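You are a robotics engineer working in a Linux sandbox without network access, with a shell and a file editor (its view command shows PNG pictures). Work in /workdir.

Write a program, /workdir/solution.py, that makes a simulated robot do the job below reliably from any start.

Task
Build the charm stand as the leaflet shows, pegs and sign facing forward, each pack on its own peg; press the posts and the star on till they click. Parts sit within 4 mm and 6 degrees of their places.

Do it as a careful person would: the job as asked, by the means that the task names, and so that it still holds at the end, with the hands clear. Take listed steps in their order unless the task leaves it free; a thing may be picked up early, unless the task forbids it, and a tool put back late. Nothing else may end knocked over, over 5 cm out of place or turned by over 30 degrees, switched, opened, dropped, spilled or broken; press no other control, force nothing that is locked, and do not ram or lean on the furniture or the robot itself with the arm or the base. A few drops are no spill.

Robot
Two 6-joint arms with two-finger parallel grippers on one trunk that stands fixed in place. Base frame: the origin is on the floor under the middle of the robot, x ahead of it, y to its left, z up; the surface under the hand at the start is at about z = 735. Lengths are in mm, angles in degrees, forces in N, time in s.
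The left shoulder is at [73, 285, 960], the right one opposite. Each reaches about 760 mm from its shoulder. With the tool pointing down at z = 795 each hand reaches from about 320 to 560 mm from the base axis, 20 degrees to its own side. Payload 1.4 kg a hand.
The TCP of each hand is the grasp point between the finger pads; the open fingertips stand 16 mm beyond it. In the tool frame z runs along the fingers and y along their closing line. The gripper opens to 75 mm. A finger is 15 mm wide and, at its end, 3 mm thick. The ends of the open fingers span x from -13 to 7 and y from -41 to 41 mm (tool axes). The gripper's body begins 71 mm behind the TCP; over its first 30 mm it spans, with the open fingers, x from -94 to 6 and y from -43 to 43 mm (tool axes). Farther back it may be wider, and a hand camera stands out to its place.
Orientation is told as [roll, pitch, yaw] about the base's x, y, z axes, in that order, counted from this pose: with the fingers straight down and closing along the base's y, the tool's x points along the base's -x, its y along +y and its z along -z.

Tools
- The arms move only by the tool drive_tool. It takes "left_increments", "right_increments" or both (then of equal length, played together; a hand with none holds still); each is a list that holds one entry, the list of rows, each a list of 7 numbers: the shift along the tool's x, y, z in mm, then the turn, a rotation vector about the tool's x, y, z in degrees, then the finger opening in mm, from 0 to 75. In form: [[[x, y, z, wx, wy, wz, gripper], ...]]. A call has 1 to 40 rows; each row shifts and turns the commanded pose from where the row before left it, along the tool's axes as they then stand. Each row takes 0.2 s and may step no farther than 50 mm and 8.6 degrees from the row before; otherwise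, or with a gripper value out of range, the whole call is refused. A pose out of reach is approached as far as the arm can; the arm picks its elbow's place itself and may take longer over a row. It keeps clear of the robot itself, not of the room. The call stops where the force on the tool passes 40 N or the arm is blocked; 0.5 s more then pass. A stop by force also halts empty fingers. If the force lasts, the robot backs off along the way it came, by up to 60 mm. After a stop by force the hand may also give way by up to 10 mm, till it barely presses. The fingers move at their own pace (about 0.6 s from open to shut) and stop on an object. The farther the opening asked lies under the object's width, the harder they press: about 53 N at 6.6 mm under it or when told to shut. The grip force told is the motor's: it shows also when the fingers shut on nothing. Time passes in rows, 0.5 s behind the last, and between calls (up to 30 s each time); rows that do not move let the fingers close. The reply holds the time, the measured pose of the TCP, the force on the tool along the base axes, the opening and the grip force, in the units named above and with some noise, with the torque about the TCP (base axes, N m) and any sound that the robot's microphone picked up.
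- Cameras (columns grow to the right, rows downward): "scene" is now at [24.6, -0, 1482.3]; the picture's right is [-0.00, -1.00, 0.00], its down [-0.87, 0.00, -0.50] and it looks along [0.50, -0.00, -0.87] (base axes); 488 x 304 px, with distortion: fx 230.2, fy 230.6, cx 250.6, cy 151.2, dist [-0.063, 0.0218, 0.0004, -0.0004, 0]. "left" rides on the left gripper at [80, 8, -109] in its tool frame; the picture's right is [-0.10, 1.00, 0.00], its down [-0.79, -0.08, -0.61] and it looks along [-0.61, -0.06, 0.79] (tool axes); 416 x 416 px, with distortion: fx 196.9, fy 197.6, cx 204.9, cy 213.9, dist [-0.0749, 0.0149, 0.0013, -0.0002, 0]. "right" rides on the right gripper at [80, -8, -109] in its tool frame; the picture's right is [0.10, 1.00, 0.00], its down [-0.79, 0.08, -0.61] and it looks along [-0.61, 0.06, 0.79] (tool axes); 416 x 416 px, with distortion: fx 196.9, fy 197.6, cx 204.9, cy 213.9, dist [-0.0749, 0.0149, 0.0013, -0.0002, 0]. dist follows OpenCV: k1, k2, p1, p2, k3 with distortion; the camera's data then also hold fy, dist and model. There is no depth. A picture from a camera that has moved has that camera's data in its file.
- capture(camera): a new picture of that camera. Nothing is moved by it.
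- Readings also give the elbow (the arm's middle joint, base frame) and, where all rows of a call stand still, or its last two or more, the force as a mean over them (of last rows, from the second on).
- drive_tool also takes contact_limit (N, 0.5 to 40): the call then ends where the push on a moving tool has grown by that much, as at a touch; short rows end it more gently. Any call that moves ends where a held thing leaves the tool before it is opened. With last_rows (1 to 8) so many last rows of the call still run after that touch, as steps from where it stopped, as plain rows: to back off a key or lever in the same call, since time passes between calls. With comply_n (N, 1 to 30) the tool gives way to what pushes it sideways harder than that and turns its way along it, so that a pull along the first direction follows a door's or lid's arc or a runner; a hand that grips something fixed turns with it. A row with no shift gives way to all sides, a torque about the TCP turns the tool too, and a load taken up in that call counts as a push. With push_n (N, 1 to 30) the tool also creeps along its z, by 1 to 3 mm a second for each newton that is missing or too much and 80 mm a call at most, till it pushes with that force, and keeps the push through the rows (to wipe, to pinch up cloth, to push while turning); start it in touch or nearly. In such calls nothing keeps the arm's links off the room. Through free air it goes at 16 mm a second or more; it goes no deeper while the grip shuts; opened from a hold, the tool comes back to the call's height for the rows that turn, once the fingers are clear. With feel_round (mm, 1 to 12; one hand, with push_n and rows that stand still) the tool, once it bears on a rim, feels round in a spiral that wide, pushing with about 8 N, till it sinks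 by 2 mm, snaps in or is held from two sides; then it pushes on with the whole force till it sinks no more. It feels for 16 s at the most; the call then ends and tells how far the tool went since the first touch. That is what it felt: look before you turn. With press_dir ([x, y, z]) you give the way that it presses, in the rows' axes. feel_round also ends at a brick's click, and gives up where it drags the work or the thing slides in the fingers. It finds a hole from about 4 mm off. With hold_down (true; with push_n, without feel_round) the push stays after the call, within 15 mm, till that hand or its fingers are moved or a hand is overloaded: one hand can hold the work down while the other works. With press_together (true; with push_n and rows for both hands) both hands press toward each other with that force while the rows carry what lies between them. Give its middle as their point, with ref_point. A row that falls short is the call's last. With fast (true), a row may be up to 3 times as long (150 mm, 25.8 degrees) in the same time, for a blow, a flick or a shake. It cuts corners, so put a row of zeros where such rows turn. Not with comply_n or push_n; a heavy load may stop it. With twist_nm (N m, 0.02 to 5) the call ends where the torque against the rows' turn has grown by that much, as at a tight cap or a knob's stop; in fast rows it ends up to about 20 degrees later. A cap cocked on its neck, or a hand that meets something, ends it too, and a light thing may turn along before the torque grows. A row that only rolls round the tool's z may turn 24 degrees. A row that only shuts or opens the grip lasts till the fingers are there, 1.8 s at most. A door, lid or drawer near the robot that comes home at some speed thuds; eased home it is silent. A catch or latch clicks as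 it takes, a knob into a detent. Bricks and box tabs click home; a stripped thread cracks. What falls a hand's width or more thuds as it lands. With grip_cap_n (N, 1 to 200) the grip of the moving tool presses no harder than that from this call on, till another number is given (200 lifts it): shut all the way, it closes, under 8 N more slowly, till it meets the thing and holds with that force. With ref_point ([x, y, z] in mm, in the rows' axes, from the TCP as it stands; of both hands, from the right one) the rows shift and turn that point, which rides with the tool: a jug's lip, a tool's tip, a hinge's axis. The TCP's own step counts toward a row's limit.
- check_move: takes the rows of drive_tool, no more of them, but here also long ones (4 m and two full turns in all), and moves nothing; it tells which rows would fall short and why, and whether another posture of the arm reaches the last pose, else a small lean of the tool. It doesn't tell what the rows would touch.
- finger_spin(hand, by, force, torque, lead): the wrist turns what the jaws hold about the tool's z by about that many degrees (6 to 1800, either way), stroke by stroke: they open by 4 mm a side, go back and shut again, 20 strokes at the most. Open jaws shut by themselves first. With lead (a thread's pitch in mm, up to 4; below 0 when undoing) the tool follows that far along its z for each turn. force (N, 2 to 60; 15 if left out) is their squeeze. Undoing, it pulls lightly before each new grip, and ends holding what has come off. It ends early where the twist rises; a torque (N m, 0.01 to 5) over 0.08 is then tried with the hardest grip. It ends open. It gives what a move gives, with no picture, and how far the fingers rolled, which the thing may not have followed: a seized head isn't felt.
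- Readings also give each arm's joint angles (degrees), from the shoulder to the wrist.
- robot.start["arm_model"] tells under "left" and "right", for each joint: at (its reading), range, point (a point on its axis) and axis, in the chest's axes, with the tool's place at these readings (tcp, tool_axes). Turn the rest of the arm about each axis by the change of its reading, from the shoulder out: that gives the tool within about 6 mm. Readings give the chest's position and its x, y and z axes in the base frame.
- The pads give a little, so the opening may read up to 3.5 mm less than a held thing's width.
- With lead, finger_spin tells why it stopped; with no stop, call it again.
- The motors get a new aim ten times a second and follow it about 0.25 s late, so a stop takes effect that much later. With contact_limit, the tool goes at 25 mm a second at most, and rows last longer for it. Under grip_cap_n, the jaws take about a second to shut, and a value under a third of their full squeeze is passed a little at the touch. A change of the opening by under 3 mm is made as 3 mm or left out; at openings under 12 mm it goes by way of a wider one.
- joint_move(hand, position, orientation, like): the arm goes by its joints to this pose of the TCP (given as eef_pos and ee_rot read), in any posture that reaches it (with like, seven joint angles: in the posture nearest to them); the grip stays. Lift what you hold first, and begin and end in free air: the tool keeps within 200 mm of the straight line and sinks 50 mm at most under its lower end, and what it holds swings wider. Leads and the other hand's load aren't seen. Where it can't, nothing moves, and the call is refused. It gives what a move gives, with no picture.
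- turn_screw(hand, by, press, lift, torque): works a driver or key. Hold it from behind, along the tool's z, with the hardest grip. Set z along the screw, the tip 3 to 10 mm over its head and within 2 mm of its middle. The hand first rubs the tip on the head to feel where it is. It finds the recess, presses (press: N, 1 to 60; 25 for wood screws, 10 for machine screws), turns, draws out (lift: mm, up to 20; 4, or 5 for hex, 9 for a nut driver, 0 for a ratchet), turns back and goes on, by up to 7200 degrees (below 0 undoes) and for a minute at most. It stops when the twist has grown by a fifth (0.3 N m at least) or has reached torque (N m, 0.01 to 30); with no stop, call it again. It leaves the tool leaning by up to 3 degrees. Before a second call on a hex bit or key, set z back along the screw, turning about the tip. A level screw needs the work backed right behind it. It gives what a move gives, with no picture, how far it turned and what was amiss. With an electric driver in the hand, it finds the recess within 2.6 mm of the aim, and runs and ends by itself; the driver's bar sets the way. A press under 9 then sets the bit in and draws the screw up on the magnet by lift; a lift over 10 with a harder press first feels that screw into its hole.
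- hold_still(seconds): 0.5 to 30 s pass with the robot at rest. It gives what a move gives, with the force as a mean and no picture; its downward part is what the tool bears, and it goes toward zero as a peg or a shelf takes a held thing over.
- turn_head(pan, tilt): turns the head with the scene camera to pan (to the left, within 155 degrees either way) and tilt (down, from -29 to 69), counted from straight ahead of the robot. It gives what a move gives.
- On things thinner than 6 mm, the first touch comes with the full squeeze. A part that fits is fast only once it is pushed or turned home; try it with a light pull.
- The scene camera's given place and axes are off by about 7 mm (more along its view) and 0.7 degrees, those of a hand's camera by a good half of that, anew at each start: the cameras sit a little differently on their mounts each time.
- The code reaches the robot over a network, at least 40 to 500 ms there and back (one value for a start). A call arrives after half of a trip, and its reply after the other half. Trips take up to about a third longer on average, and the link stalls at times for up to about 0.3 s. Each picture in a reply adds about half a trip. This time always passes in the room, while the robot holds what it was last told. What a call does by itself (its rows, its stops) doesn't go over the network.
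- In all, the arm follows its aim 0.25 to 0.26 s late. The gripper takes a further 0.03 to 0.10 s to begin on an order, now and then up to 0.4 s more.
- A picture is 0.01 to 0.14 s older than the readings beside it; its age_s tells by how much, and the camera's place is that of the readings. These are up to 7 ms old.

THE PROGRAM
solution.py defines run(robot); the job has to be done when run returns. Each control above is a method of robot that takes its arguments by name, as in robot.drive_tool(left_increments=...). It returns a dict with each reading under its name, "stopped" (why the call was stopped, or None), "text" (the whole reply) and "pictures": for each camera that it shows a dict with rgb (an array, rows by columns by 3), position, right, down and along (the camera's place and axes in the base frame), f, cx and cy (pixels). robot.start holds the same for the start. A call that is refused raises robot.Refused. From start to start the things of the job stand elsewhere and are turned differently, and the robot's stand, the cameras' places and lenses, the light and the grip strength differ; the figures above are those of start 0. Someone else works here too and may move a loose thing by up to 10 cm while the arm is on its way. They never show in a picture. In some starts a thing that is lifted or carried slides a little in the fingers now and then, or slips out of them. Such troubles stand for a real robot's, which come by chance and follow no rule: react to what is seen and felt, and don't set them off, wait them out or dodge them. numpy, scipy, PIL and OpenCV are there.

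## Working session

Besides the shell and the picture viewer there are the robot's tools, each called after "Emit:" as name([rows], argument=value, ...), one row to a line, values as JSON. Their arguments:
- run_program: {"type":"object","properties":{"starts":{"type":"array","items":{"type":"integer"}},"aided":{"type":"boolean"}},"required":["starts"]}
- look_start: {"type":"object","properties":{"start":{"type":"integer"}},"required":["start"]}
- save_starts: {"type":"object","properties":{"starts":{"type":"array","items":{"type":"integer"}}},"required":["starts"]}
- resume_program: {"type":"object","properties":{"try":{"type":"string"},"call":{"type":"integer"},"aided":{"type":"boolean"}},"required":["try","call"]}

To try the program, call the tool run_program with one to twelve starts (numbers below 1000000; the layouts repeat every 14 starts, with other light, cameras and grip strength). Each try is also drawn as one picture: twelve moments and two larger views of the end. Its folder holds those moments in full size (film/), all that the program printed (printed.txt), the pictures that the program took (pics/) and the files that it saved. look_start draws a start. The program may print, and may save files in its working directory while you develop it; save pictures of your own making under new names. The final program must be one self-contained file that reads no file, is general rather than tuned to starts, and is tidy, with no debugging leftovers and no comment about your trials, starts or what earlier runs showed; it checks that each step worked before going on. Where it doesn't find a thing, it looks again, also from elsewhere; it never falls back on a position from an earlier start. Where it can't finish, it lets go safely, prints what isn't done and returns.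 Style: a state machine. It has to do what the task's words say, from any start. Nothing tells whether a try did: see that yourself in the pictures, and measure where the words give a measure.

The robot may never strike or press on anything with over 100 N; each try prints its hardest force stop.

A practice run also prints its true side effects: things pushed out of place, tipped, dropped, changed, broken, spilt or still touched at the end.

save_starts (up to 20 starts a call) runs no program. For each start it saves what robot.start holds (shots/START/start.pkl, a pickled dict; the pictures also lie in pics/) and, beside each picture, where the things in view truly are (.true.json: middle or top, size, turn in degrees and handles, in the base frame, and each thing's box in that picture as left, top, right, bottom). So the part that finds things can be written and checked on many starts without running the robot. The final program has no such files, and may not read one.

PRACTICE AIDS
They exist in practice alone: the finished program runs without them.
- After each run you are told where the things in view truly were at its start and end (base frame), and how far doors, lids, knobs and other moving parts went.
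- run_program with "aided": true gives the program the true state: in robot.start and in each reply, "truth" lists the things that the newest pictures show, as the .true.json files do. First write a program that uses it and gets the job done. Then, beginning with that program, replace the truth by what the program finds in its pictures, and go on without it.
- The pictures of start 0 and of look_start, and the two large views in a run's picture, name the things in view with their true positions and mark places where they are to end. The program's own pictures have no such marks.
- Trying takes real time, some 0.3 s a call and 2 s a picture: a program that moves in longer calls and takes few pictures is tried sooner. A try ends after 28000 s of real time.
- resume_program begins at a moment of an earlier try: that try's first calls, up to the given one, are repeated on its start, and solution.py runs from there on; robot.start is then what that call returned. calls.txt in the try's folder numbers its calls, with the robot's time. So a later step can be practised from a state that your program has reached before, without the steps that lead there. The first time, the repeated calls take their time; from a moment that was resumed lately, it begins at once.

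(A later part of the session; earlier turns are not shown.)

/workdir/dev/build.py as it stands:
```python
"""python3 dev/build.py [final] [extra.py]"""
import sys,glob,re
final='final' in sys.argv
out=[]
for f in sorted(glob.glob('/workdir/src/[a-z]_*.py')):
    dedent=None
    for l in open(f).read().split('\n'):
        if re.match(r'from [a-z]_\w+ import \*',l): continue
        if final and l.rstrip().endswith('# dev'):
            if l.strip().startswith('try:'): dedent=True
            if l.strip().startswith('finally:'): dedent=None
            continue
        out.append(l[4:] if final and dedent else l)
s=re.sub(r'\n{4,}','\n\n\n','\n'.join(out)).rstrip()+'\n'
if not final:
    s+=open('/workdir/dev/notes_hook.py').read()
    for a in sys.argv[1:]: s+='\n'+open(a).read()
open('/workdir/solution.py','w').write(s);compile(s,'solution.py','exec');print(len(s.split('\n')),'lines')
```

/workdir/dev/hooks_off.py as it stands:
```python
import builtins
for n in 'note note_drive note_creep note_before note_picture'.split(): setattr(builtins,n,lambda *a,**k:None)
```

```bash
cd /workdir && (timeout 570 python3 -W ignore tmp/t4.py "range(0,7)" > tmp/o1 2>&1 &  timeout 570 python3 -W ignore tmp/t4.py "range(7,14)" > tmp/o2 2>&1; wait); cat tmp/o1 tmp/o2 | sed -E 's/ missing \[\]//; s/RELAY />/g; s/\. +/ /g' | cut -c1-330
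```

```text
0 43s built 14 >red pack@4 r w18 p22 y89 c1.2>[ 510 -360.] 0 c1.1 | >yellow pack@5 r w40 p14 y-8 c1.4>[ 285 -225.] -59 c1.4 | >green pack@11 r w40 p0 y4 c1.2>[ 285 -405.] -59 c1.2 | sign l w5 p52 y-7 c3.1>c5.3
1 44s built 14 >yellow pack@5 r w40 p0 y4 c1.2>[ 285 -180.] -59 c1.2 | >pink pack@11 r w40 p7 y5 c0.9>[ 285 -315.] -59 c0.9
2 53s built 14 >yellow pack@4 r w40 p14 y-6 c0.7>[ 285 -225.] -59 c0.7 | >red pack@5 r w40 p7 y-2 c1.6>[ 375 -225.] -59 c0.9
3 44s built 14 >star@0 l w8 p45 y-65 c0.5>[285 -90.] -59 c0.5 | >yellow pack@5 r w40 p7 y8 c0.9>[ 285 -180.] -59 c0.9
4 54s built 14 >star@0 r w8 p37 y64 c0.2>[285 45.] 59 c0.3 | >yellow pack@5 r w18 p22 y86 c1.1>[ 465 -270.] -59 c1.1 | >pink pack@11 r w40 p0 y-14 c1.2>[ 285 -225.] -59 c1.2 | sign l w5 p52 y26 c3.1>c4.5
5 29s built 14 sign l w5 p45 y-3 c3.3>c5.1
6 21s built 14 
7 38s built 14 >star@0 l w8 p37 y-64 c0.2>[330 45.] -40 c0.2 | >red pack@5 r w40 p14 y-4 c1.0>[ 330 -135.] -59 c0.7 | >post@6 r w22 p22 y-7 c0.1>[ 330 -180.] 40 c0.1 | sign l w5 p52 y5 c3.1>c4.7
8 32s built 14 sign l w5 p45 y-5 c3.3>c5.1
9 40s built 14 sign l w5 p52 y26 c3.1>c4.5
10 49s built 14 >yellow pack@5 r w40 p7 y35 c1.2>[ 285 -180.] -59 c0.9 | sign l w5 p52 y-4 c3.1>c5.3
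11 63s built 14 >pink pack@10 r w40 p0 y14 c1.2>[ 285 -225.] -59 c1.2 | >green pack@11 r w40 p0 y26 c1.2>[ 285 -360.] 59 c1.2 | >star@13 r w8 p7 y75 c0.8>[ 555 -180.] 0 c0.8
12 23s built 14 
13 29s built 14 >star@0 r w32 p45 y14 c2.0>[330 -90.] -40 c1.0 | sign l w5 p37 y11 c3.6>c4.7
```

```bash
cd /workdir && python3 dev/build.py && rm -rf tmp/src_025 && cp -r src tmp/src_025
```

```text
2595 lines
```

Emit:
run_program(starts=[28,29,32,35,39,41], aided=true)

```text
start 28: the program ran to its end; ended at 931 s after 344 calls; force stops 0; side effects: stand blue is still touched; picture: runs/025_start28/film.png
truly, at the start (base frame, mm): peg rail middle [325.0, 214.0, 742.0], turned -68.0 degrees; red bear pack middle [459.0, -271.0, 768.0], turned -91.0 degrees; yellow bear pack middle [305.0, -247.0, 768.0], turned -98.0 degrees; blue bear pack middle [512.0, -401.0, 768.0], turned -89.0 degrees; peg rail middle [497.0, 219.0, 742.0], turned -83.0 degrees; pink heart pack middle [346.0, -306.0, 768.0], turned -122.0 degrees; purple heart pack middle [409.0, -320.0, 768.0], turned -82.0 degrees; green heart pack middle [283.0, -402.0, 768.0], turned -86.0 degrees; header sign middle [626.0, 154.0, 757.0], turned -98.0 degrees; square post middle [616.0, -239.0, 782.0], turned -112.0 degrees; square post middle [550.0, -289.0, 782.0], turned -54.0 degrees; square post middle [683.0, -296.0, 782.0], turned -125.0 degrees; square post middle [593.0, -505.0, 782.0], turned -97.0 degrees; star topper middle [552.0, -218.0, 754.0], turned -63.0 degrees; stand foot middle [433.0, -100.0, 751.0], turned -90.0 degrees
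truly, at the end (base frame, mm): peg rail middle [542.0, -38.0, 826.0], turned -94.0 degrees; red bear pack middle [459.0, -271.0, 768.0], turned -91.0 degrees; yellow bear pack middle [480.0, -138.0, 762.0], turned -61.0 degrees; blue bear pack middle [545.0, -103.0, 803.0], turned -87.0 degrees; peg rail middle [497.0, 219.0, 742.0], turned -83.0 degrees; pink heart pack middle [346.0, -306.0, 768.0], turned -122.0 degrees; purple heart pack middle [409.0, -320.0, 768.0], turned -82.0 degrees; green heart pack middle [283.0, -402.0, 768.0], turned -86.0 degrees; header sign middle [626.0, 154.0, 757.0], turned -98.0 degrees; square post middle [554.0, -151.0, 800.0], turned -4.0 degrees; square post middle [570.0, 72.0, 800.0], turned 86.0 degrees; square post middle [683.0, -296.0, 782.0], turned -125.0 degrees; square post middle [593.0, -505.0, 782.0], turned -97.0 degrees; stand foot middle [540.0, -38.0, 751.0], turned -94.0 degrees; leaflet middle [801.0, -30.0, 868.0], turned -92.0 degrees
Setback: the fingers missed the yellow pack.
Setback: the fingers missed the yellow pack.
Setback: the right hand meets something.
Setback: the left arm was stopped: stopped in row 20 (left hand): the arm was blocked (arm near the other arm); the commanded pose is now the measured one.
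Setback: no clear way for the right arm.
Setback: no clear way for the right arm.
Setback: no clear way for the right arm.
Setback: no clear way for the right arm.
Setback: no clear way for the right arm.
Setback: no clear way for the right arm.
Setback: no clear way for the right arm.
Setback: no clear way for the right arm.
Setback: no clear way for the right arm.
Setback: no clear way for the right arm.
Setback: no clear way for the right arm.
Setback: no clear way for the right arm.
Setback: no clear way for the right arm.
Setback: no clear way for the right arm.
Setback: no clear way for the right arm.
Setback: no clear way for the right arm.
Setback: no clear way for the right arm.
Setback: no clear way for the right arm.
Setback: no clear way for the right arm.
Setback: no clear way for the right arm.
Setback: no clear way for the right arm.
Setback: no clear way for the right arm.
Setback: no clear way for the right arm.
Setback: no clear way for the right arm.
Setback: no clear way for the right arm.
Setback: no clear way for the right arm.
Setback: no clear way for the right arm.
Setback: no clear way for the right arm.
Setback: no clear way for the right arm.
Setback: no clear way for the right arm.
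Setback: no clear way for the right arm.
Not done: red pack, yellow pack, blue pack, upper left post, upper right post, upper rail, pink pack, purple pack, green pack, sign, star.

start 29: the program ran to its end; ended at 2202 s after 838 calls; force stops 0; side effects: stand yellow broken; picture: runs/025_start29/film.png
truly, at the start (base frame, mm): peg rail middle [298.0, 200.0, 742.0], turned -69.0 degrees; red bear pack middle [477.0, -322.0, 768.0], turned -108.0 degrees; yellow bear pack middle [279.0, -225.0, 768.0], turned -86.0 degrees; blue bear pack middle [564.0, -437.0, 768.0], turned -73.0 degrees; peg rail middle [518.0, 190.0, 742.0], turned -90.0 degrees; pink heart pack middle [302.0, -309.0, 768.0], turned -85.0 degrees; purple heart pack middle [418.0, -377.0, 768.0], turned -85.0 degrees; green heart pack middle [385.0, -507.0, 768.0], turned -103.0 degrees; header sign middle [585.0, 72.0, 757.0], turned -88.0 degrees; square post middle [579.0, -284.0, 782.0], turned -107.0 degrees; square post middle [514.0, -253.0, 782.0], turned -82.0 degrees; square post middle [611.0, -435.0, 782.0], turned -105.0 degrees; square post middle [598.0, -385.0, 782.0], turned -72.0 degrees; star topper middle [589.0, -233.0, 754.0], turned -76.0 degrees; stand foot middle [433.0, -100.0, 751.0], turned -90.0 degrees
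truly, at the end (base frame, mm): peg rail middle [434.0, -100.0, 825.0], turned -90.0 degrees; red bear pack middle [414.0, -34.0, 801.0], turned -93.0 degrees; yellow bear pack middle [289.0, -182.0, 768.0], turned -151.0 degrees; blue bear pack middle [426.0, -166.0, 801.0], turned -90.0 degrees; peg rail middle [518.0, 190.0, 742.0], turned -90.0 degrees; pink heart pack middle [302.0, -309.0, 768.0], turned -85.0 degrees; purple heart pack middle [418.0, -377.0, 768.0], turned -85.0 degrees; green heart pack middle [385.0, -507.0, 768.0], turned -103.0 degrees; header sign middle [585.0, 72.0, 757.0], turned -88.0 degrees; square post middle [455.0, -212.0, 800.0], turned -90.0 degrees; square post middle [455.0, 12.0, 800.0], turned 90.0 degrees; square post middle [611.0, -435.0, 782.0], turned -105.0 degrees; square post middle [598.0, -385.0, 782.0], turned -72.0 degrees; star topper middle [589.0, -233.0, 754.0], turned -76.0 degrees
Setback: the fingers missed the red pack.
Setback: the fingers missed the red pack.
Setback: the fingers missed the red pack.
Setback: the fingers missed the red pack.
Setback: the fingers missed the red pack.
Setback: the fingers missed the red pack.
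Setback: the red pack does not lie as it seemed.
Setback: the fingers missed the red pack.
Setback: the fingers missed the red pack.
Setback: the fingers missed the yellow pack.
Setback: the fingers missed the yellow pack.
Setback: the fingers missed the yellow pack.
Not done: lower rail, yellow pack, upper left post, upper right post, upper rail, pink pack, purple pack, green pack, sign, star.

start 32: the program ran to its end; ended at 2571 s after 827 calls; force stops 0; side effects: stand red broken; picture: runs/025_start32/film.png
truly, at the start (base frame, mm): peg rail middle [397.0, 342.0, 742.0], turned -96.0 degrees; red bear pack middle [582.0, -201.0, 768.0], turned -92.0 degrees; yellow bear pack middle [474.0, -176.0, 768.0], turned -93.0 degrees; blue bear pack middle [544.0, -383.0, 768.0], turned -86.0 degrees; peg rail middle [506.0, 328.0, 742.0], turned -96.0 degrees; pink heart pack middle [282.0, -240.0, 768.0], turned -105.0 degrees; purple heart pack middle [384.0, -199.0, 768.0], turned -71.0 degrees; green heart pack middle [335.0, -311.0, 768.0], turned -52.0 degrees; header sign middle [595.0, 239.0, 757.0], turned -93.0 degrees; square post middle [607.0, -154.0, 782.0], turned -90.0 degrees; square post middle [540.0, -191.0, 782.0], turned -84.0 degrees; square post middle [438.0, -298.0, 782.0], turned -125.0 degrees; square post middle [564.0, -288.0, 782.0], turned -98.0 degrees; star topper middle [580.0, -4.0, 754.0], turned -115.0 degrees; stand foot middle [433.0, 0.0, 751.0], turned -90.0 degrees
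truly, at the end (base frame, mm): peg rail middle [397.0, 342.0, 742.0], turned -96.0 degrees; red bear pack middle [589.0, -190.0, 768.0], turned -89.0 degrees; yellow bear pack middle [425.0, 1.0, 801.0], turned -89.0 degrees; blue bear pack middle [423.0, -66.0, 801.0], turned 90.0 degrees; peg rail middle [434.0, 0.0, 825.0], turned -90.0 degrees; pink heart pack middle [282.0, -240.0, 768.0], turned -105.0 degrees; purple heart pack middle [384.0, -199.0, 768.0], turned -71.0 degrees; green heart pack middle [335.0, -311.0, 768.0], turned -52.0 degrees; header sign middle [595.0, 239.0, 757.0], turned -93.0 degrees; square post middle [285.0, -134.0, 782.0], turned -50.0 degrees; square post middle [540.0, -191.0, 782.0], turned -84.0 degrees; square post middle [455.0, 112.0, 800.0], turned -1.0 degrees; square post middle [455.0, -112.0, 800.0], turned 0.0 degrees; star topper middle [580.0, -4.0, 754.0], turned -115.0 degrees; paint middle [268.0, -799.0, 762.0], turned -90.0 degrees
Setback: the right arm was stopped: stopped in row 19 (right hand): the held thing left the tool; the commanded pose is now the measured one.
Setback: the fingers missed the red pack.
Setback: the fingers missed the red pack.
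Setback: the fingers missed the red pack.
Setback: the yellow pack does not lie as it seemed.
Setback: the yellow pack is not on its peg.
Setback: the fingers missed the yellow pack.
Setback: the fingers missed the yellow pack.
Setback: the fingers missed the yellow pack.
Setback: the red pack does not lie as it seemed.
Setback: the fingers missed the red pack.
Setback: the fingers missed the red pack.
Setback: the fingers missed the red pack.
Setback: the fingers missed the red pack.
Setback: the fingers missed the red pack.
Not done: red pack, upper left post, upper right post, upper rail, pink pack, purple pack, green pack, sign, star.

start 35: the program ran to its end; ended at 4647 s after 1655 calls; force stops 0; side effects: stand pink broken; picture: runs/025_start35/film.png
truly, at the start (base frame, mm): peg rail middle [418.0, 388.0, 742.0], turned -119.0 degrees; red bear pack middle [553.0, -122.0, 768.0], turned -94.0 degrees; yellow bear pack middle [490.0, -139.0, 768.0], turned -106.0 degrees; blue bear pack middle [492.0, -317.0, 768.0], turned -86.0 degrees; peg rail middle [556.0, 366.0, 742.0], turned -90.0 degrees; pink heart pack middle [401.0, -237.0, 768.0], turned -50.0 degrees; purple heart pack middle [508.0, -212.0, 768.0], turned -85.0 degrees; green heart pack middle [563.0, -203.0, 768.0], turned -61.0 degrees; header sign middle [673.0, 298.0, 757.0], turned -114.0 degrees; square post middle [624.0, -106.0, 782.0], turned -80.0 degrees; square post middle [562.0, -63.0, 782.0], turned -96.0 degrees; square post middle [621.0, -278.0, 782.0], turned -97.0 degrees; square post middle [547.0, -374.0, 782.0], turned -101.0 degrees; star topper middle [608.0, 64.0, 754.0], turned -65.0 degrees; stand foot middle [483.0, 50.0, 751.0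], turned -90.0 degrees
truly, at the end (base frame, mm): peg rail middle [485.0, 50.0, 906.0], turned -90.0 degrees; red bear pack middle [474.0, 116.0, 802.0], turned -90.0 degrees; yellow bear pack middle [474.0, 50.0, 802.0], turned -90.0 degrees; blue bear pack middle [473.0, -16.0, 802.0], turned -90.0 degrees; peg rail middle [484.0, 50.0, 826.0], turned -90.0 degrees; pink heart pack middle [475.0, 116.0, 883.0], turned -91.0 degrees; purple heart pack middle [473.0, 50.0, 883.0], turned -90.0 degrees; green heart pack middle [471.0, -16.0, 882.0], turned -90.0 degrees; header sign middle [505.0, 49.0, 935.0], turned -90.0 degrees; square post middle [505.0, -62.0, 880.0], turned 0.0 degrees; square post middle [505.0, 162.0, 800.0], turned -179.0 degrees; square post middle [505.0, 162.0, 881.0], turned -90.0 degrees; square post middle [505.0, -62.0, 800.0], turned 0.0 degrees; star topper middle [505.0, 49.0, 969.0], turned -90.0 degrees; paint middle [318.0, -749.0, 762.0], turned -90.0 degrees; dauber middle [318.0, -829.0, 763.0], turned -90.0 degrees
Setback: the fingers missed the pink pack.
Setback: the fingers missed the purple pack.
Setback: the fingers missed the pink pack.
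Setback: the fingers missed the purple pack.
Setback: the fingers missed the purple pack.
Setback: the fingers missed the pink pack.
Setback: the fingers missed the purple pack.
Setback: the fingers missed the pink pack.
Setback: the pink pack does not lie as it seemed.
Setback: the fingers missed the pink pack.
Setback: the fingers missed the pink pack.
Setback: the fingers missed the pink pack.
Setback: the fingers missed the pink pack.
The pink pack is not to be seen.
Setback: the fingers missed the purple pack.
Setback: the fingers missed the purple pack.
Setback: the purple pack does not lie as it seemed.
Setback: the purple pack does not lie as it seemed.
The stand is built.

start 39: the program ran to its end; ended at 1857 s after 648 calls; force stops 0; side effects: stand yellow broken; stand blue broken; picture: runs/025_start39/film.png
truly, at the start (base frame, mm): peg rail middle [292.0, 172.0, 742.0], turned -121.0 degrees; red bear pack middle [558.0, -319.0, 768.0], turned -71.0 degrees; yellow bear pack middle [327.0, -241.0, 768.0], turned -64.0 degrees; blue bear pack middle [445.0, -502.0, 768.0], turned -128.0 degrees; peg rail middle [483.0, 249.0, 742.0], turned -104.0 degrees; pink heart pack middle [271.0, -263.0, 768.0], turned -76.0 degrees; purple heart pack middle [597.0, -293.0, 768.0], turned -90.0 degrees; green heart pack middle [274.0, -360.0, 768.0], turned -63.0 degrees; header sign middle [578.0, 135.0, 757.0], turned -88.0 degrees; square post middle [520.0, -181.0, 782.0], turned -67.0 degrees; square post middle [574.0, -375.0, 782.0], turned -124.0 degrees; square post middle [536.0, -435.0, 782.0], turned -95.0 degrees; square post middle [569.0, -532.0, 782.0], turned -55.0 degrees; star topper middle [527.0, -119.0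, 754.0], turned -105.0 degrees; stand foot middle [433.0, -100.0, 751.0], turned -90.0 degrees
truly, at the end (base frame, mm): peg rail middle [434.0, -99.0, 826.0], turned -90.0 degrees; red bear pack middle [425.0, -33.0, 802.0], turned -90.0 degrees; yellow bear pack middle [329.0, -237.0, 768.0], turned -66.0 degrees; blue bear pack middle [466.0, -494.0, 768.0], turned -138.0 degrees; peg rail middle [483.0, 249.0, 742.0], turned -104.0 degrees; pink heart pack middle [271.0, -263.0, 768.0], turned -76.0 degrees; purple heart pack middle [597.0, -293.0, 768.0], turned -90.0 degrees; green heart pack middle [274.0, -360.0, 768.0], turned -63.0 degrees; header sign middle [578.0, 135.0, 757.0], turned -88.0 degrees; square post middle [455.0, -212.0, 800.0], turned -1.0 degrees; square post middle [574.0, -375.0, 782.0], turned -124.0 degrees; square post middle [455.0, 12.0, 800.0], turned 90.0 degrees; square post middle [569.0, -532.0, 782.0], turned -55.0 degrees; star topper middle [527.0, -119.0, 754.0], turned -105.0 degrees
Setback: the fingers missed the blue pack.
Setback: the fingers missed the blue pack.
Setback: the fingers missed the yellow pack.
Setback: the fingers missed the blue pack.
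Setback: the yellow pack does not lie as it seemed.
Setback: the fingers missed the yellow pack.
Setback: the fingers missed the blue pack.
Setback: the fingers missed the blue pack.
Setback: the fingers missed the blue pack.
Setback: the fingers missed the blue pack.
Setback: the fingers missed the yellow pack.
Setback: the blue pack does not lie as it seemed.
Setback: the fingers missed the yellow pack.
Setback: the fingers missed the blue pack.
Setback: the fingers missed the blue pack.
Setback: the fingers missed the blue pack.
Setback: the fingers missed the blue pack.
Setback: the fingers missed the blue pack.
Setback: the fingers missed the blue pack.
Setback: the fingers missed the blue pack.
Not done: yellow pack, blue pack, upper left post, upper right post, upper rail, pink pack, purple pack, green pack, sign, star.

start 41: the program ran to its end; ended at 4375 s after 1276 calls; force stops 0; side effects: stand red broken; picture: runs/025_start41/film.png
truly, at the start (base frame, mm): peg rail middle [347.0, 201.0, 742.0], turned -91.0 degrees; red bear pack middle [556.0, -168.0, 768.0], turned -100.0 degrees; yellow bear pack middle [381.0, -221.0, 768.0], turned -61.0 degrees; blue bear pack middle [404.0, -355.0, 768.0], turned -65.0 degrees; peg rail middle [495.0, 312.0, 742.0], turned -91.0 degrees; pink heart pack middle [450.0, -284.0, 768.0], turned -55.0 degrees; purple heart pack middle [453.0, -175.0, 768.0], turned -86.0 degrees; green heart pack middle [351.0, -349.0, 768.0], turned -57.0 degrees; header sign middle [657.0, 323.0, 757.0], turned -79.0 degrees; square post middle [666.0, -168.0, 782.0], turned -76.0 degrees; square post middle [489.0, -225.0, 782.0], turned -97.0 degrees; square post middle [698.0, -265.0, 782.0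], turned -54.0 degrees; square post middle [567.0, -271.0, 782.0], turned -113.0 degrees; star topper middle [679.0, -78.0, 754.0], turned -76.0 degrees; paint middle [318.0, -799.0, 762.0], turned -90.0 degrees; stand foot middle [483.0, 0.0, 751.0], turned -90.0 degrees
truly, at the end (base frame, mm): peg rail middle [484.0, 1.0, 825.0], turned -90.0 degrees; red bear pack middle [469.0, 67.0, 801.0], turned -92.0 degrees; yellow bear pack middle [474.0, 1.0, 801.0], turned -90.0 degrees; blue bear pack middle [474.0, -65.0, 801.0], turned -90.0 degrees; peg rail middle [495.0, 312.0, 742.0], turned -91.0 degrees; pink heart pack middle [450.0, -284.0, 768.0], turned -55.0 degrees; purple heart pack middle [453.0, -175.0, 768.0], turned -86.0 degrees; green heart pack middle [351.0, -349.0, 768.0], turned -57.0 degrees; header sign middle [657.0, 323.0, 757.0], turned -79.0 degrees; square post middle [666.0, -168.0, 782.0], turned -76.0 degrees; square post middle [505.0, -112.0, 800.0], turned -1.0 degrees; square post middle [506.0, 112.0, 881.0], turned -91.0 degrees; square post middle [506.0, 112.0, 800.0], turned 179.0 degrees; star topper middle [325.0, -82.0, 743.0], turned 114.0 degrees; paint middle [318.0, -799.0, 762.0], turned -90.0 degrees
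Setback: the fingers missed the star.
Setback: the right arm does not get to its place.
Setback: the red pack does not lie as it seemed.
Setback: the fingers missed the red pack.
Setback: the fingers missed the red pack.
Setback: the fingers missed the red pack.
Setback: the red pack does not lie as it seemed.
Setback: the fingers missed the red pack.
Setback: the fingers missed the red pack.
Setback: the fingers missed the red pack.
Setback: the fingers missed the red pack.
Setback: the fingers missed the red pack.
Setback: the fingers missed the red pack.
Setback: the fingers missed the red pack.
Setback: the fingers missed the red pack.
Setback: the fingers missed the red pack.
Setback: the right arm does not get to its place.
Setback: the fingers missed the red pack.
Setback: the fingers missed the red pack.
Setback: the fingers missed the red pack.
Setback: the fingers missed the red pack.
Setback: the fingers missed the red pack.
Setback: the fingers missed the red pack.
Setback: the fingers missed the red pack.
Not done: red pack, upper right post, upper rail, pink pack, purple pack, green pack, sign, star.
```

```bash
cd /workdir && wc -l src/*.py && cat src/a_base.py && cat src/d_motion.py
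```

```text
   362 src/a_base.py
   288 src/b_vision.py
   465 src/c_belief.py
   189 src/d_motion.py
   386 src/e_plan.py
   831 src/f_job.py
  2521 total
"""Builds the charm stand: posts, rails, packs, sign and star, in the leaflet's order.

A Kalman filter holds the errors of the arms and cameras and the pose of every part. It is fed by
fitting the parts' edges to each picture. Grips and paths are planned against that belief, and a
state machine takes each part through pick, seat and check.

Lengths are in mm and angles in degrees; a twist is a shift and a rotation vector in radians.
A part's frame has its origin under its middle, x to its back, y to the robot's left and z up.
"""
import itertools
from collections import Counter, namedtuple

import cv2
import numpy as np
from scipy.spatial import ConvexHull
from scipy.spatial.transform import Rotation

TABLE = 735.0
DEG = np.pi / 180
X, Y, Z = np.eye(3)


# ---------------------------------------------------------------- geometry

def pose(shift=(0, 0, 0), turn=(0, 0, 0)):
    """Pose from a shift and a rotation vector in degrees."""
    m = np.eye(4)
    m[:3, :3] = cv2.Rodrigues(np.asarray(turn, float) * DEG)[0]
    m[:3, 3] = shift
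    return m


def frame(x, y, z, origin=(0, 0, 0)):
    m = np.eye(4)
    m[:3] = np.array([x, y, z, origin], float).T
    return m


def inv(m):
    return np.linalg.inv(m)


def place(m, points):
    """Points under one pose or a stack of poses."""
    points = np.asarray(points, float)
    shift = m[..., :3, 3] if points.ndim == 1 else m[..., None, :3, 3]
    return points @ np.swapaxes(m[..., :3, :3], -1, -2) + shift


def unit(v):
    return v / np.maximum(np.linalg.norm(v, axis=-1, keepdims=True), 1e-9)


def twisted(m, twist):
    return m @ pose(twist[:3], twist[3:] / DEG)


def twist_between(a, b):
    d = inv(a) @ b
    return np.r_[d[:3, 3], Rotation.from_matrix(d[:3, :3]).as_rotvec()]


def apart(a, b):
    """Distance and angle between two poses."""
    twist = twist_between(a, b)
    return np.linalg.norm(twist[:3]), np.linalg.norm(twist[3:]) / DEG


def line(a, b, step=10.0):
    """Poses on the straight way from a to b, both included."""
    twist = twist_between(a, b)
    count = int(max(np.linalg.norm(twist[:3]), 150 * np.linalg.norm(twist[3:])) / step) + 2
    return np.array([twisted(a, twist * t) for t in np.linspace(0, 1, count)])


def adjoint(m):
    r = m[:3, :3]
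    return np.block([[r, np.cross(m[:3, 3], r.T).T], [np.zeros((3, 3)), r]])


def spread(shift, turn):
    """Covariance of a twist from its standard deviations in mm and degrees."""
    return np.diag(np.r_[np.ones(3) * shift, np.ones(3) * turn * DEG] ** 2)


def yaw_of(m):
    return np.arctan2(m[1, 0] - m[0, 1], m[0, 0] + m[1, 1]) / DEG


def turns_about(axis, angles):
    return Rotation.from_rotvec(np.outer(angles, axis) * DEG).as_matrix()


# ---------------------------------------------------------------- arm kinematics

SIDES = {'left': 1, 'right': -1}
JOINT_LOW = np.array([-148, -88, 14, -88, 2, -118.0])
JOINT_HIGH = np.array([173, 118, 175, 88, 178, 118.0])
JOINT_ZERO = np.array([0, 0, 90, 0, 90, 0.0])
LINK_MASSES = [(1.24, (80, 0, 1092)), (0.85, (200, 0, 1278)), (0.46, (385, 0, 1290)),
               (0.35, (410, 0, 1288)), (0.65, (485, 0, 1280))]
FINGERS_DOWN = frame(-X, Y, -Z)

Posture = namedtuple('Posture', 'tool points axes weight')


def other_hand(hand):
    return 'right' if hand == 'left' else 'left'


def refined(waypoints):
    """The same way through the joints' space, in steps of two degrees at the most."""
    return np.vstack([waypoints[:1]] + [np.linspace(a, b, int(abs(b - a).max() / 2) + 2)[1:]
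                                        for a, b in zip(waypoints, waypoints[1:])])


def forward(hand, joints):
    """Tool pose, joint axes and gravity torques (N m) for rows of joint angles."""
    side = SIDES[hand]
    joints = np.atleast_2d(joints)
    across = 300 * side * Y
    pivots = np.array([(60, 0, 919), (80, 0, 960), (80, 0, 1224), (325, 0, 1284), (399, 0, 1284),
                       (434, 0, 1284)]) + across
    link = np.tile(np.eye(4), (len(joints), 1, 1))
    points, axes, links = [], [], []
    for pivot, axis, angles in zip(pivots, (-side * Z, Y, Y, Y, side * Z, -side * X), (joints - JOINT_ZERO).T):
        points.append(place(link, pivot))
        axes.append(link[:, :3, :3] @ axis)
        step = np.tile(np.eye(4), (len(joints), 1, 1))
        step[:, :3, :3] = turns_about(axis, angles)
        step[:, :3, 3] = pivot - step[:, :3, :3] @ pivot
        link = link @ step
        links.append(link)
    points, axes = np.stack(points, 1), np.stack(axes, 1)
    weight = np.zeros((len(joints), 6))
    for i, (mass, centre) in enumerate(LINK_MASSES, 2):
        lever = place(links[i - 1], centre + across)[:, None] - points[:, :i]
        weight[:, :i] += (np.cross(lever, -9.81e-3 * mass * Z) * axes[:, :i]).sum(2)
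    return Posture(link @ frame(-Z, Y, X, np.array([565.3, 0, 1240]) + across), points, axes, weight)


def inverse(hand, tools):
    """Joint angles for a stack of tool poses; the elbow is straight where a pose is out of reach."""
    side = SIDES[hand]
    tools = np.reshape(tools, (-1, 4, 4))
    x, z = tools[:, :3, 0], tools[:, :3, 2]
    wrist = tools[:, :3, 3] - 166.3 * z - 44 * x - (60, 300 * side, 960)
    azimuth = np.arctan2(wrist[:, 1], wrist[:, 0])
    out = np.c_[np.cos(azimuth), np.sin(azimuth), 0 * azimuth]
    left = np.cross(Z, out)
    swing = np.arcsin(np.clip((z * left).sum(1), -1, 1))
    pitch = np.arctan2(-z[:, 2], (z * out).sum(1))
    under = -out * np.sin(pitch)[:, None] - Z * np.cos(pitch)[:, None]
    roll = np.arctan2((x * np.cross(z, under)).sum(1), (x * under).sum(1))
    ahead = np.hypot(wrist[:, 0], wrist[:, 1]) - 20 - 74 * np.cos(pitch)
    above = wrist[:, 2] + 74 * np.sin(pitch)
    upper, fore = 264.0, np.hypot(245, 60)
    bend = np.arccos(np.clip((ahead ** 2 + above ** 2 - upper ** 2 - fore ** 2) / (2 * upper * fore), -1, 1))
    shoulder = np.arctan2(ahead, above) - np.arctan2(fore * np.sin(bend), upper + fore * np.cos(bend))
    elbow = bend + np.arctan2(60, 245)
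    flex = (pitch - shoulder - elbow + 1.5 * np.pi) % (2 * np.pi) - np.pi
    return np.c_[-side * azimuth, shoulder, elbow, flex, np.pi / 2 + side * swing, -side * roll] / DEG


def joint_room(joints):
    """Degrees left to the nearest joint limit; a nearly straight elbow counts as one."""
    room = np.minimum(joints - JOINT_LOW, JOINT_HIGH - joints)
    room[..., 2] = np.minimum(room[..., 2], (joints[..., 2] - JOINT_LOW[2] - 8) / 2)
    return room.min(-1)


# ---------------------------------------------------------------- bodies

FRONT = frame(-Y, Z, -X)
MOST_PLANES = 14


def rectangle(a, b, x=0.0, y=0.0):
    return np.array([(-a, -b), (a, -b), (a, b), (-a, b)]) / 2 + (x, y)


def circle(radius, count=12):
    angles = np.arange(count) * 2 * np.pi / count
    return np.c_[np.cos(angles), np.sin(angles)] * radius * 1.017


def at_height(outline, z):
    return np.c_[outline, np.full(len(outline), z)]


class Body:
    """Convex pieces, with the edges and the spots of colour that a camera can find on them."""

    def __init__(self):
        self.pieces, self.corners, self.rims, self.edges, self.spots = [], [], [], [], []

    def edge(self, a, b, normal, other_normal, rounded=False):
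        self.edges.append(np.r_[a, b, normal, other_normal, rounded])

    def loft(self, low, high):
        """A convex piece between two outlines with as many corners each."""
        corners = np.r_[low, high]
        planes = np.unique(ConvexHull(corners).equations.round(4), axis=0)
        self.pieces.append(np.resize(planes, (MOST_PLANES, 4)))
        self.corners.append(corners)
        for a, b in zip(np.r_[low, high, low], np.r_[np.roll(low, 1, 0), np.roll(high, 1, 0), high]):
            self.rims.append(np.linspace(a, b, int(np.linalg.norm(b - a) / 6) + 2))
        return self

    def block(self, outline, low, high, where=np.eye(4)):
        return self.loft(place(where, at_height(outline, low)), place(where, at_height(outline, high)))

    def prism(self, outline, low, high, where=np.eye(4), rounded=False, based=True):
        """A piece whose edges show; `based` tells whether those round its base do."""
        outline = np.array(outline, float)
        sides = np.roll(outline, -1, 0) - outline
        normals = unit(at_height(sides[:, ::-1] * (1, -1), 0)) @ where[:3, :3].T
        bottom, top = place(where, at_height(outline, low)), place(where, at_height(outline, high))
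        for i, normal in enumerate(normals):
            j = (i + 1) % len(outline)
            if based:
                self.edge(bottom[i], bottom[j], normal, -where[:3, 2])
            self.edge(top[i], top[j], normal, where[:3, 2])
            self.edge(bottom[i], top[i], normal, normals[i - 1], rounded)
        return self.block(outline[ConvexHull(outline).vertices], low, high, where)

    def outline(self, outline, where):
        """The border of a label or a hole in a face."""
        corners = place(where, at_height(outline, 0))
        for a, b in zip(corners, np.roll(corners, 1, 0)):
            self.edge(a, b, where[:3, 2], where[:3, 2])
        return self

    def colour(self, xs, ys, zs):
        """A grid of points inside the body that show its colour from any side."""
        self.spots += list(itertools.product(xs, ys, zs))
        return self

    def done(self):
        self.pieces, self.edges, self.spots = np.array(self.pieces), np.array(self.edges), np.array(self.spots, float)
        self.rims = np.unique(np.vstack(self.rims).round(2), axis=0)
        self.centre = (self.rims.min(0) + self.rims.max(0)) / 2
        points = np.random.default_rng(0).uniform(self.rims.min(0), self.rims.max(0), (400, 3))
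        self.filling = points[self.distance(points) < 0][:50]
        self.radius = np.linalg.norm(self.rims - self.centre, axis=1).max()
        return self

    def resting(self, turn):
        """The pose in which it lies on a level top when turned over like that."""
        return pose(-place(pose(turn=turn), self.rims)[:, 2].min() * Z, turn)

    def distance(self, points):
        """How far points in the body's frame lie outside it (at least)."""
        return (np.tensordot(points, self.pieces[..., :3], (-1, -1)) + self.pieces[..., 3]).max(-1).min(-1)


def joined(members):
    """One body from bodies and their poses; the first gives the spots."""
    whole = Body()
    for body, at in members:
        whole.pieces += list(body.pieces @ inv(at))
        whole.corners += [place(at, corners) for corners in body.corners]
        whole.rims.append(place(at, body.rims))
        a, b, normal, other_normal, rounded = np.split(body.edges, [3, 6, 9, 12], 1)
        whole.edges += list(np.c_[place(at, a), place(at, b), normal @ at[:3, :3].T, other_normal @ at[:3, :3].T, rounded])
    whole.spots = list(place(members[0][1], members[0][0].spots))
    return whole.done()


FOOT_TOP, STUD_BACK, STUD_APART = 18.0, 22.0, 112.0
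POST_SHOULDER, POST_TOP, RAIL_TOP, SIGN_TOP = 66.0, 94.0, 14.0, 36.0
PEG_APART, PEG_HEIGHT, PEG_TIP, PEG_RADIUS = 66.0, 9.0, -53.0, 2.3
HOLE_TOP = 61.2


def foot_body():
    body = Body().prism(rectangle(98.7, 259), 0, 17.3).colour((-35, 0, 35), np.linspace(-115, 115, 7), [12])
    for side in (-1, 1):
        body.prism(rectangle(10, 10, STUD_BACK, side * STUD_APART), 17.3, 30.8)
    return body.done()


def post_body():
    body = Body().prism(rectangle(21.8, 21.8), 0, 65.8).prism(rectangle(10, 10), 65.8, 92.5)
    return body.colour((-5, 5), (-5, 5), (8, 24, 42, 58)).colour([0], [0], (74, 86)).done()


def rail_body():
    body = Body().prism(rectangle(22, 250), 0, RAIL_TOP).colour((-3, 3), np.linspace(-94, 94, 9), [10])
    for side in (-1, 1):
        body.outline(rectangle(11.4, 11.4, 0, side * STUD_APART), pose(RAIL_TOP * Z))
        body.outline(rectangle(11.4, 11.4, 0, side * STUD_APART), pose(turn=180 * X))
    for y in (-PEG_APART, 0, PEG_APART):
        body.prism(circle(PEG_RADIUS), 11, -PEG_TIP, pose((0, y, PEG_HEIGHT)) @ FRONT, rounded=True, based=False)
    return body.done()


def sign_body():
    body = Body().prism(rectangle(20, 250), 0, SIGN_TOP).prism(circle(2.7), SIGN_TOP, 43.7, rounded=True)
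    return body.colour([0], np.linspace(-115, 115, 9), (6, 31)).done()


def pack_body():
    tab = [(-20, 42), (20, 42), (20, 61), (15, 66), (-15, 66), (-20, 61)]
    hole = [(-5.7, 48), (5.7, 48), (8.7, 52.5), (0, HOLE_TOP), (-8.7, 52.5)]
    body = Body().prism(rectangle(18, 40), 0, 42).prism(tab, -1.3, 1.3, FRONT)
    for face in (np.eye(4), pose(turn=180 * Z)):
        body.outline(rectangle(34, 34, 0, 21.2), face @ pose(-9 * X) @ FRONT).outline(hole, face @ pose(-1.3 * X) @ FRONT)
    return body.colour([0], (-14, 14), (46, 53, 60)).colour((-5, 5), (-12, 0, 12), [41]).colour([0], [0], [21]).done()


def star_body():
    angles = np.pi / 2 + np.arange(10) * np.pi / 5
    star = np.c_[np.cos(angles), np.sin(angles)] * np.tile([17, 9.2], 5)[:, None] + (0, 21.5)
    body = Body().prism(circle(10), 0, 11.7, rounded=True).prism(star, -4, 4, FRONT)
    return body.colour([0], (-6, 0, 6), (5, 16, 24)).colour([0], [0], [31]).done()


def leaflet_body():
    sheet = pose(turn=27 * Y) @ FRONT
    body = Body().outline(rectangle(420, 297, 0, 148.5), sheet)
    body.block([(0, 0), (193, 0), (135, 264.6)], -210, 210, frame(X, Z, -Y))
    body.spots = list(place(sheet, [(u, v, 0) for u in np.linspace(-195, 195, 7) for v in np.linspace(15, 280, 6)]))
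    return body.done()


BODIES = {'foot': foot_body(), 'post': post_body(), 'rail': rail_body(), 'sign': sign_body(),
          'pack': pack_body(), 'star': star_body(), 'leaflet': leaflet_body()}
TOPPLES = {'post': [90 * Y], 'pack': [90 * Y, 90 * X], 'rail': [180 * X, 90 * Y], 'sign': [90 * Y, -90 * Y],
           'star': [103 * Y, 77 * X, 90 * Y]}
PLATFORM = Body().block(rectangle(120, 880, 108), TABLE, 852).done()

CAMERA_MOUNTS = {'left': pose((80.4, 7.8, -109.3), (-28.45, -31.39, 91.76)),
                 'right': pose((80.3, -7.8, -109.6), (-30.56, -27.74, 81.1))}
FINGER_OUTLINES = [[(6.4, 2.6, 16.0), (6.6, 7.4, -12.3), (6.8, 23.7, -51.8)],
                   [(-3.8, -0.05, 16.1), (-17.2, -0.2, 0.4), (-62.3, 3.1, -48.0)]]
FINGER_SECTIONS = [(16, -3.8, 2.6), (-12.3, -29, 7.4), (-52, -66, 24), (-71, -90, 28)]
GRIPPERS = {}


def gripper_body(hand, opening):
    """Fingers, housing, wrist and camera in the tool's frame."""
    key = hand, round(opening)
    if key not in GRIPPERS:
        body = Body()
        for side in (-1, 1):
            def outward(points):
                return (np.array(points, float) + key[1] / 2 * Y) * (1, side, 1)

            sections = [outward([(6.5, 0, z), (6.5, thick, z), (back, thick, z), (back, 0, z)])
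                        for z, back, thick in FINGER_SECTIONS]
            for low, high in zip(sections, sections[1:]):
                body.loft(low, high)
            for outline in map(outward, FINGER_OUTLINES):
                for a, b in zip(outline, outline[1:]):
                    body.edge(a + 0.1 * (b - a), b - 0.1 * (b - a), X, -X)
        body.block(rectangle(101, 88, -44), -103, -69)
        body.block(circle(36, 8) - (44, 0), -225, -103)
        body.block(rectangle(26, 26), -24, -0.5, CAMERA_MOUNTS[hand])
        body.block(rectangle(100, 20, 35, 4 * SIDES[hand]), -130, -110)
        GRIPPERS[key] = body.done()
    return GRIPPERS[key]
from c_belief import *  # dev


# ---------------------------------------------------------------- moving an arm

JOINT_STIFFNESS = np.array([6, 6, 6, 0.21, 0.21, 0.21])  # N m per degree that a joint is short of its command
GIVE = 1 / 6  # mm per N by which the tool of a loaded arm lies higher than the readings tell


class Setback(Exception):
    """Something did not go as planned; the state machine looks again and tries anew."""


def tool_axes(angles):
    """The tool's axes from its roll, pitch and yaw."""
    return Rotation.from_euler('xyz', angles, degrees=True).as_matrix() @ FINGERS_DOWN[:3, :3]


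class Arm:
    """Drives one arm, keeps count of its commanded pose, and reports its readings to the belief."""

    def __init__(self, robot, belief, hand, sounds):
        self.robot, self.belief, self.hand, self.sounds = robot, belief, hand, sounds
        self.read(robot.start)
        self.asked = self.opening
        self.command = self.told

    def read(self, reply):
        """Joins the joints' and the tool's readings into one set of joint angles."""
        hand = self.hand
        joints = np.array(reply[f'{hand}_joint angles'], float)[[0, 1, 3, 4, 5, 6]]
        tool, points, axes, _ = (value[0] for value in forward(hand, joints))
        turn = Rotation.from_matrix(tool_axes(reply[f'{hand}_ee_rot']) @ tool[:3, :3].T).as_rotvec()
        misfit = np.r_[reply[f'{hand}_eef_pos'] - tool[:3, 3], turn]
        slope = np.c_[np.cross(axes, tool[:3, 3] - points), axes].T * DEG
        self.joints = joints + slope.T @ np.linalg.solve(slope @ slope.T + spread(0.15, 0.06) / 0.035 ** 2, misfit)
        self.opening = float(np.clip(reply[f'{hand}_gripper_width'], 0, 75))
        self.force = np.array(reply[f'{hand}_wrist_force'], float)
        self.bearing = self.force[2]
        self.belief.read(hand, self.joints, self.opening)
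        self.sounds.hear(reply)
        note_drive(self, reply)  # dev
        if reply.get('stopped'):
            self.command = self.told
            raise Setback(f'the {hand} arm was stopped: {reply["stopped"]}')

    @property
    def tool(self):
        """Where the tool truly is."""
        return self.belief.where(self.hand)

    @property
    def told(self):
        """Where the readings put the tool."""
        return forward(self.hand, self.joints).tool[0]

    def commands_for(self, tools):
        """The commands that bring the tool to these poses. They keep their lead, which makes up for the friction."""
        return forward(self.hand, self.belief.joints_for(self.hand, tools)).tool @ inv(self.told) @ self.command

    def jump(self, command):
        """Commands a pose close by outright. That repeats better than rows, and tells where the command lies."""
        position = command[:3, 3].round(1)
        angles = Rotation.from_matrix(command[:3, :3] @ FINGERS_DOWN[:3, :3].T).as_euler('xyz', degrees=True).round(1)
        try:
            reply = self.robot.joint_move(hand=self.hand, position=position.tolist(), orientation=angles.tolist(),
                                          like=np.insert(inverse(self.hand, command)[0], 2, 0).tolist())
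        except self.robot.Refused:
            note('REFUSED', _sys.exc_info()[1])  # dev
            return self.drive([command], 2)
        self.command = frame(*tool_axes(angles).T, position)
        self.read(reply)

    def drive(self, commands, still):
        """Commands these poses one row after the other, and then `still` rows of rest."""
        rows, last = [], self.command
        for command in [*commands, *[None] * still]:
            twist = np.zeros(6) if command is None else twist_between(last, command)
            shift, turn = twist[:3].round(1), (twist[3:] / DEG).round(2)  # the robot takes no finer steps
            last = last @ pose(shift, turn)
            rows.append(([*shift.tolist(), *turn.tolist(), self.asked], last))
        for first in range(0, len(rows), 40):
            some, poses = zip(*rows[first:first + 40])
            reply = self.robot.drive_tool(**{f'{self.hand}_increments': [list(some)]})
            self.command = poses[-1]
            self.read(reply)

    def follow(self, waypoints, pace=36.0, still=3):
        """Moves through joint waypoints, `pace` mm a row at the most, easing in and out."""
        fine = refined(np.vstack([inverse(self.hand, self.command), *waypoints]))
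        tools = forward(self.hand, fine).tool
        shifts = np.linalg.norm(np.diff(tools[:, :3, 3], axis=0), axis=1)
        turns = Rotation.from_matrix(np.swapaxes(tools[:-1, :3, :3], 1, 2) @ tools[1:, :3, :3]).magnitude() / DEG
        way = np.r_[0, np.cumsum(np.maximum.reduce([shifts, 5 * turns, 4 * abs(np.diff(fine, axis=0)).max(1)]) + 1e-9)]
        for count in itertools.count(1):
            steps = np.minimum(np.minimum(np.arange(count) + 1, np.arange(count, 0, -1)) / 3, 1) * pace
            if steps.sum() >= way[-1]:
                break
        marks = np.cumsum(steps) / steps.sum() * way[-1]
        self.drive(forward(self.hand, np.array([np.interp(marks, way, column) for column in fine.T]).T).tool, still)

    def slide(self, tool, still=1):
        """Moves the tool straight to a pose."""
        self.follow(inverse(self.hand, self.commands_for(line(self.tool, tool)[1:])), 14.0, still)

    def shift(self, by, still=1):
        self.slide(pose(by) @ self.tool, still)

    def step(self, by):
        """Shifts the tool by a few millimetres."""
        self.jump(self.commands_for(pose(by) @ self.tool)[0])

    def approach(self, tool, points, way, within, angle, along=1.3, run=8.0):
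        """Comes to a pose along `way`, again and again, till these points of the tool end on their lines.

        Friction spoils small steps aside, but the same short run misses by much the same each time.
        """
        points, across = np.reshape(points, (-1, 3)), np.eye(3) - np.outer(way, way)
        free = self.force
        for attempt in range(14):
            if np.linalg.norm(self.force - free) > 17:
                raise Setback(f'the {self.hand} hand meets something')
            here = place(self.tool, points)
            lags = place(tool, points) - here
            here, lag, ease = here.mean(0), lags.mean(0), 1 + attempt / 10
            ahead, aside = lag @ way, np.linalg.norm(lags @ across, axis=1).max()
            turn = Rotation.from_matrix(tool[:3, :3] @ self.tool[:3, :3].T).as_rotvec() / DEG
            note('   run', ahead, (lags @ across).ravel(), turn, self.bearing)  # dev
            if abs(ahead) < along * ease and aside < within * ease and np.linalg.norm(turn) < angle * ease:
                return
            if ahead > run + 4 or aside > 4:
                self.slide(pose(-run * way) @ tool)
                continue
            askew = np.linalg.norm(turn) > angle * ease or np.linalg.norm((lags[0] - lag) @ across) > 0.6 * within * ease
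            gain = 1 if askew or ahead > run / 2 or aside > 1.5 else 0.6
            aim = pose(here + gain * lag, turn * askew) @ pose(-here) @ self.tool
            start, end = self.commands_for(np.array([pose(-run * way) @ aim, aim]))
            if ahead < run / 2 or aside > 1.5 or askew:
                self.drive([start], 1)
            self.jump(end)
        if np.linalg.norm(place(tool, points) - place(self.tool, points), axis=1).max() > 4:
            raise Setback(f'the {self.hand} arm does not get to its place')

    def sink(self, point, height, load, stride):
        """Steps down till a point of the tool is at that height, or the arm bears that load; returns its height."""
        for _ in range(25):
            over = place(self.tool, point)[2] - height
            note('   sink', over, place(self.tool, point)[:2], self.bearing - load)  # dev
            if over < 0.5 or self.bearing > load:
                break
            self.step(-np.clip(over - 1.5, 1.5, stride) * Z)
        return place(self.tool, point)[2]

    def press(self, point, free):
        """Presses down at a point of the tool, harder and harder, till it hears a snap.

        Each joint is sent as far past its place as a plumb force needs: a plain step down would push aside.
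        """
        snaps = self.sounds.snaps
        for force in range(8, 37, 4):
            tool, points, axes, _ = (value[0] for value in self.belief.posture(self.hand, self.joints))
            torques = np.cross(axes, place(tool, point) - points) @ -Z * force / 1000
            self.follow([np.clip(self.joints + torques / JOINT_STIFFNESS, JOINT_LOW + 1, JOINT_HIGH - 1)], still=2)
            note('   press', force, place(self.tool, point), self.bearing - free)  # dev
            if self.sounds.snaps > snaps or self.bearing > free + 26:
                break
        self.relax()

    def relax(self):
        """Takes the command back to where the arm is, so that it bears on nothing."""
        for _ in range(2):
            self.follow([self.joints], still=2)
            note('   relax', self.tool[:3, 3], self.bearing)  # dev

    def set_fingers(self, opening):
        self.asked = float(np.clip(opening, 0, 75))
        self.drive([], 2)


class Sounds:
    """Counts the clicks of the snap fits: a snap as one goes home, a pop as one is torn out."""

    def __init__(self):
        self.snaps = self.pops = 0

    def hear(self, reply):
        heard = str(reply.get('heard') or '')
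        self.snaps += heard.count('snap')
        self.pops += heard.count('pop')
```

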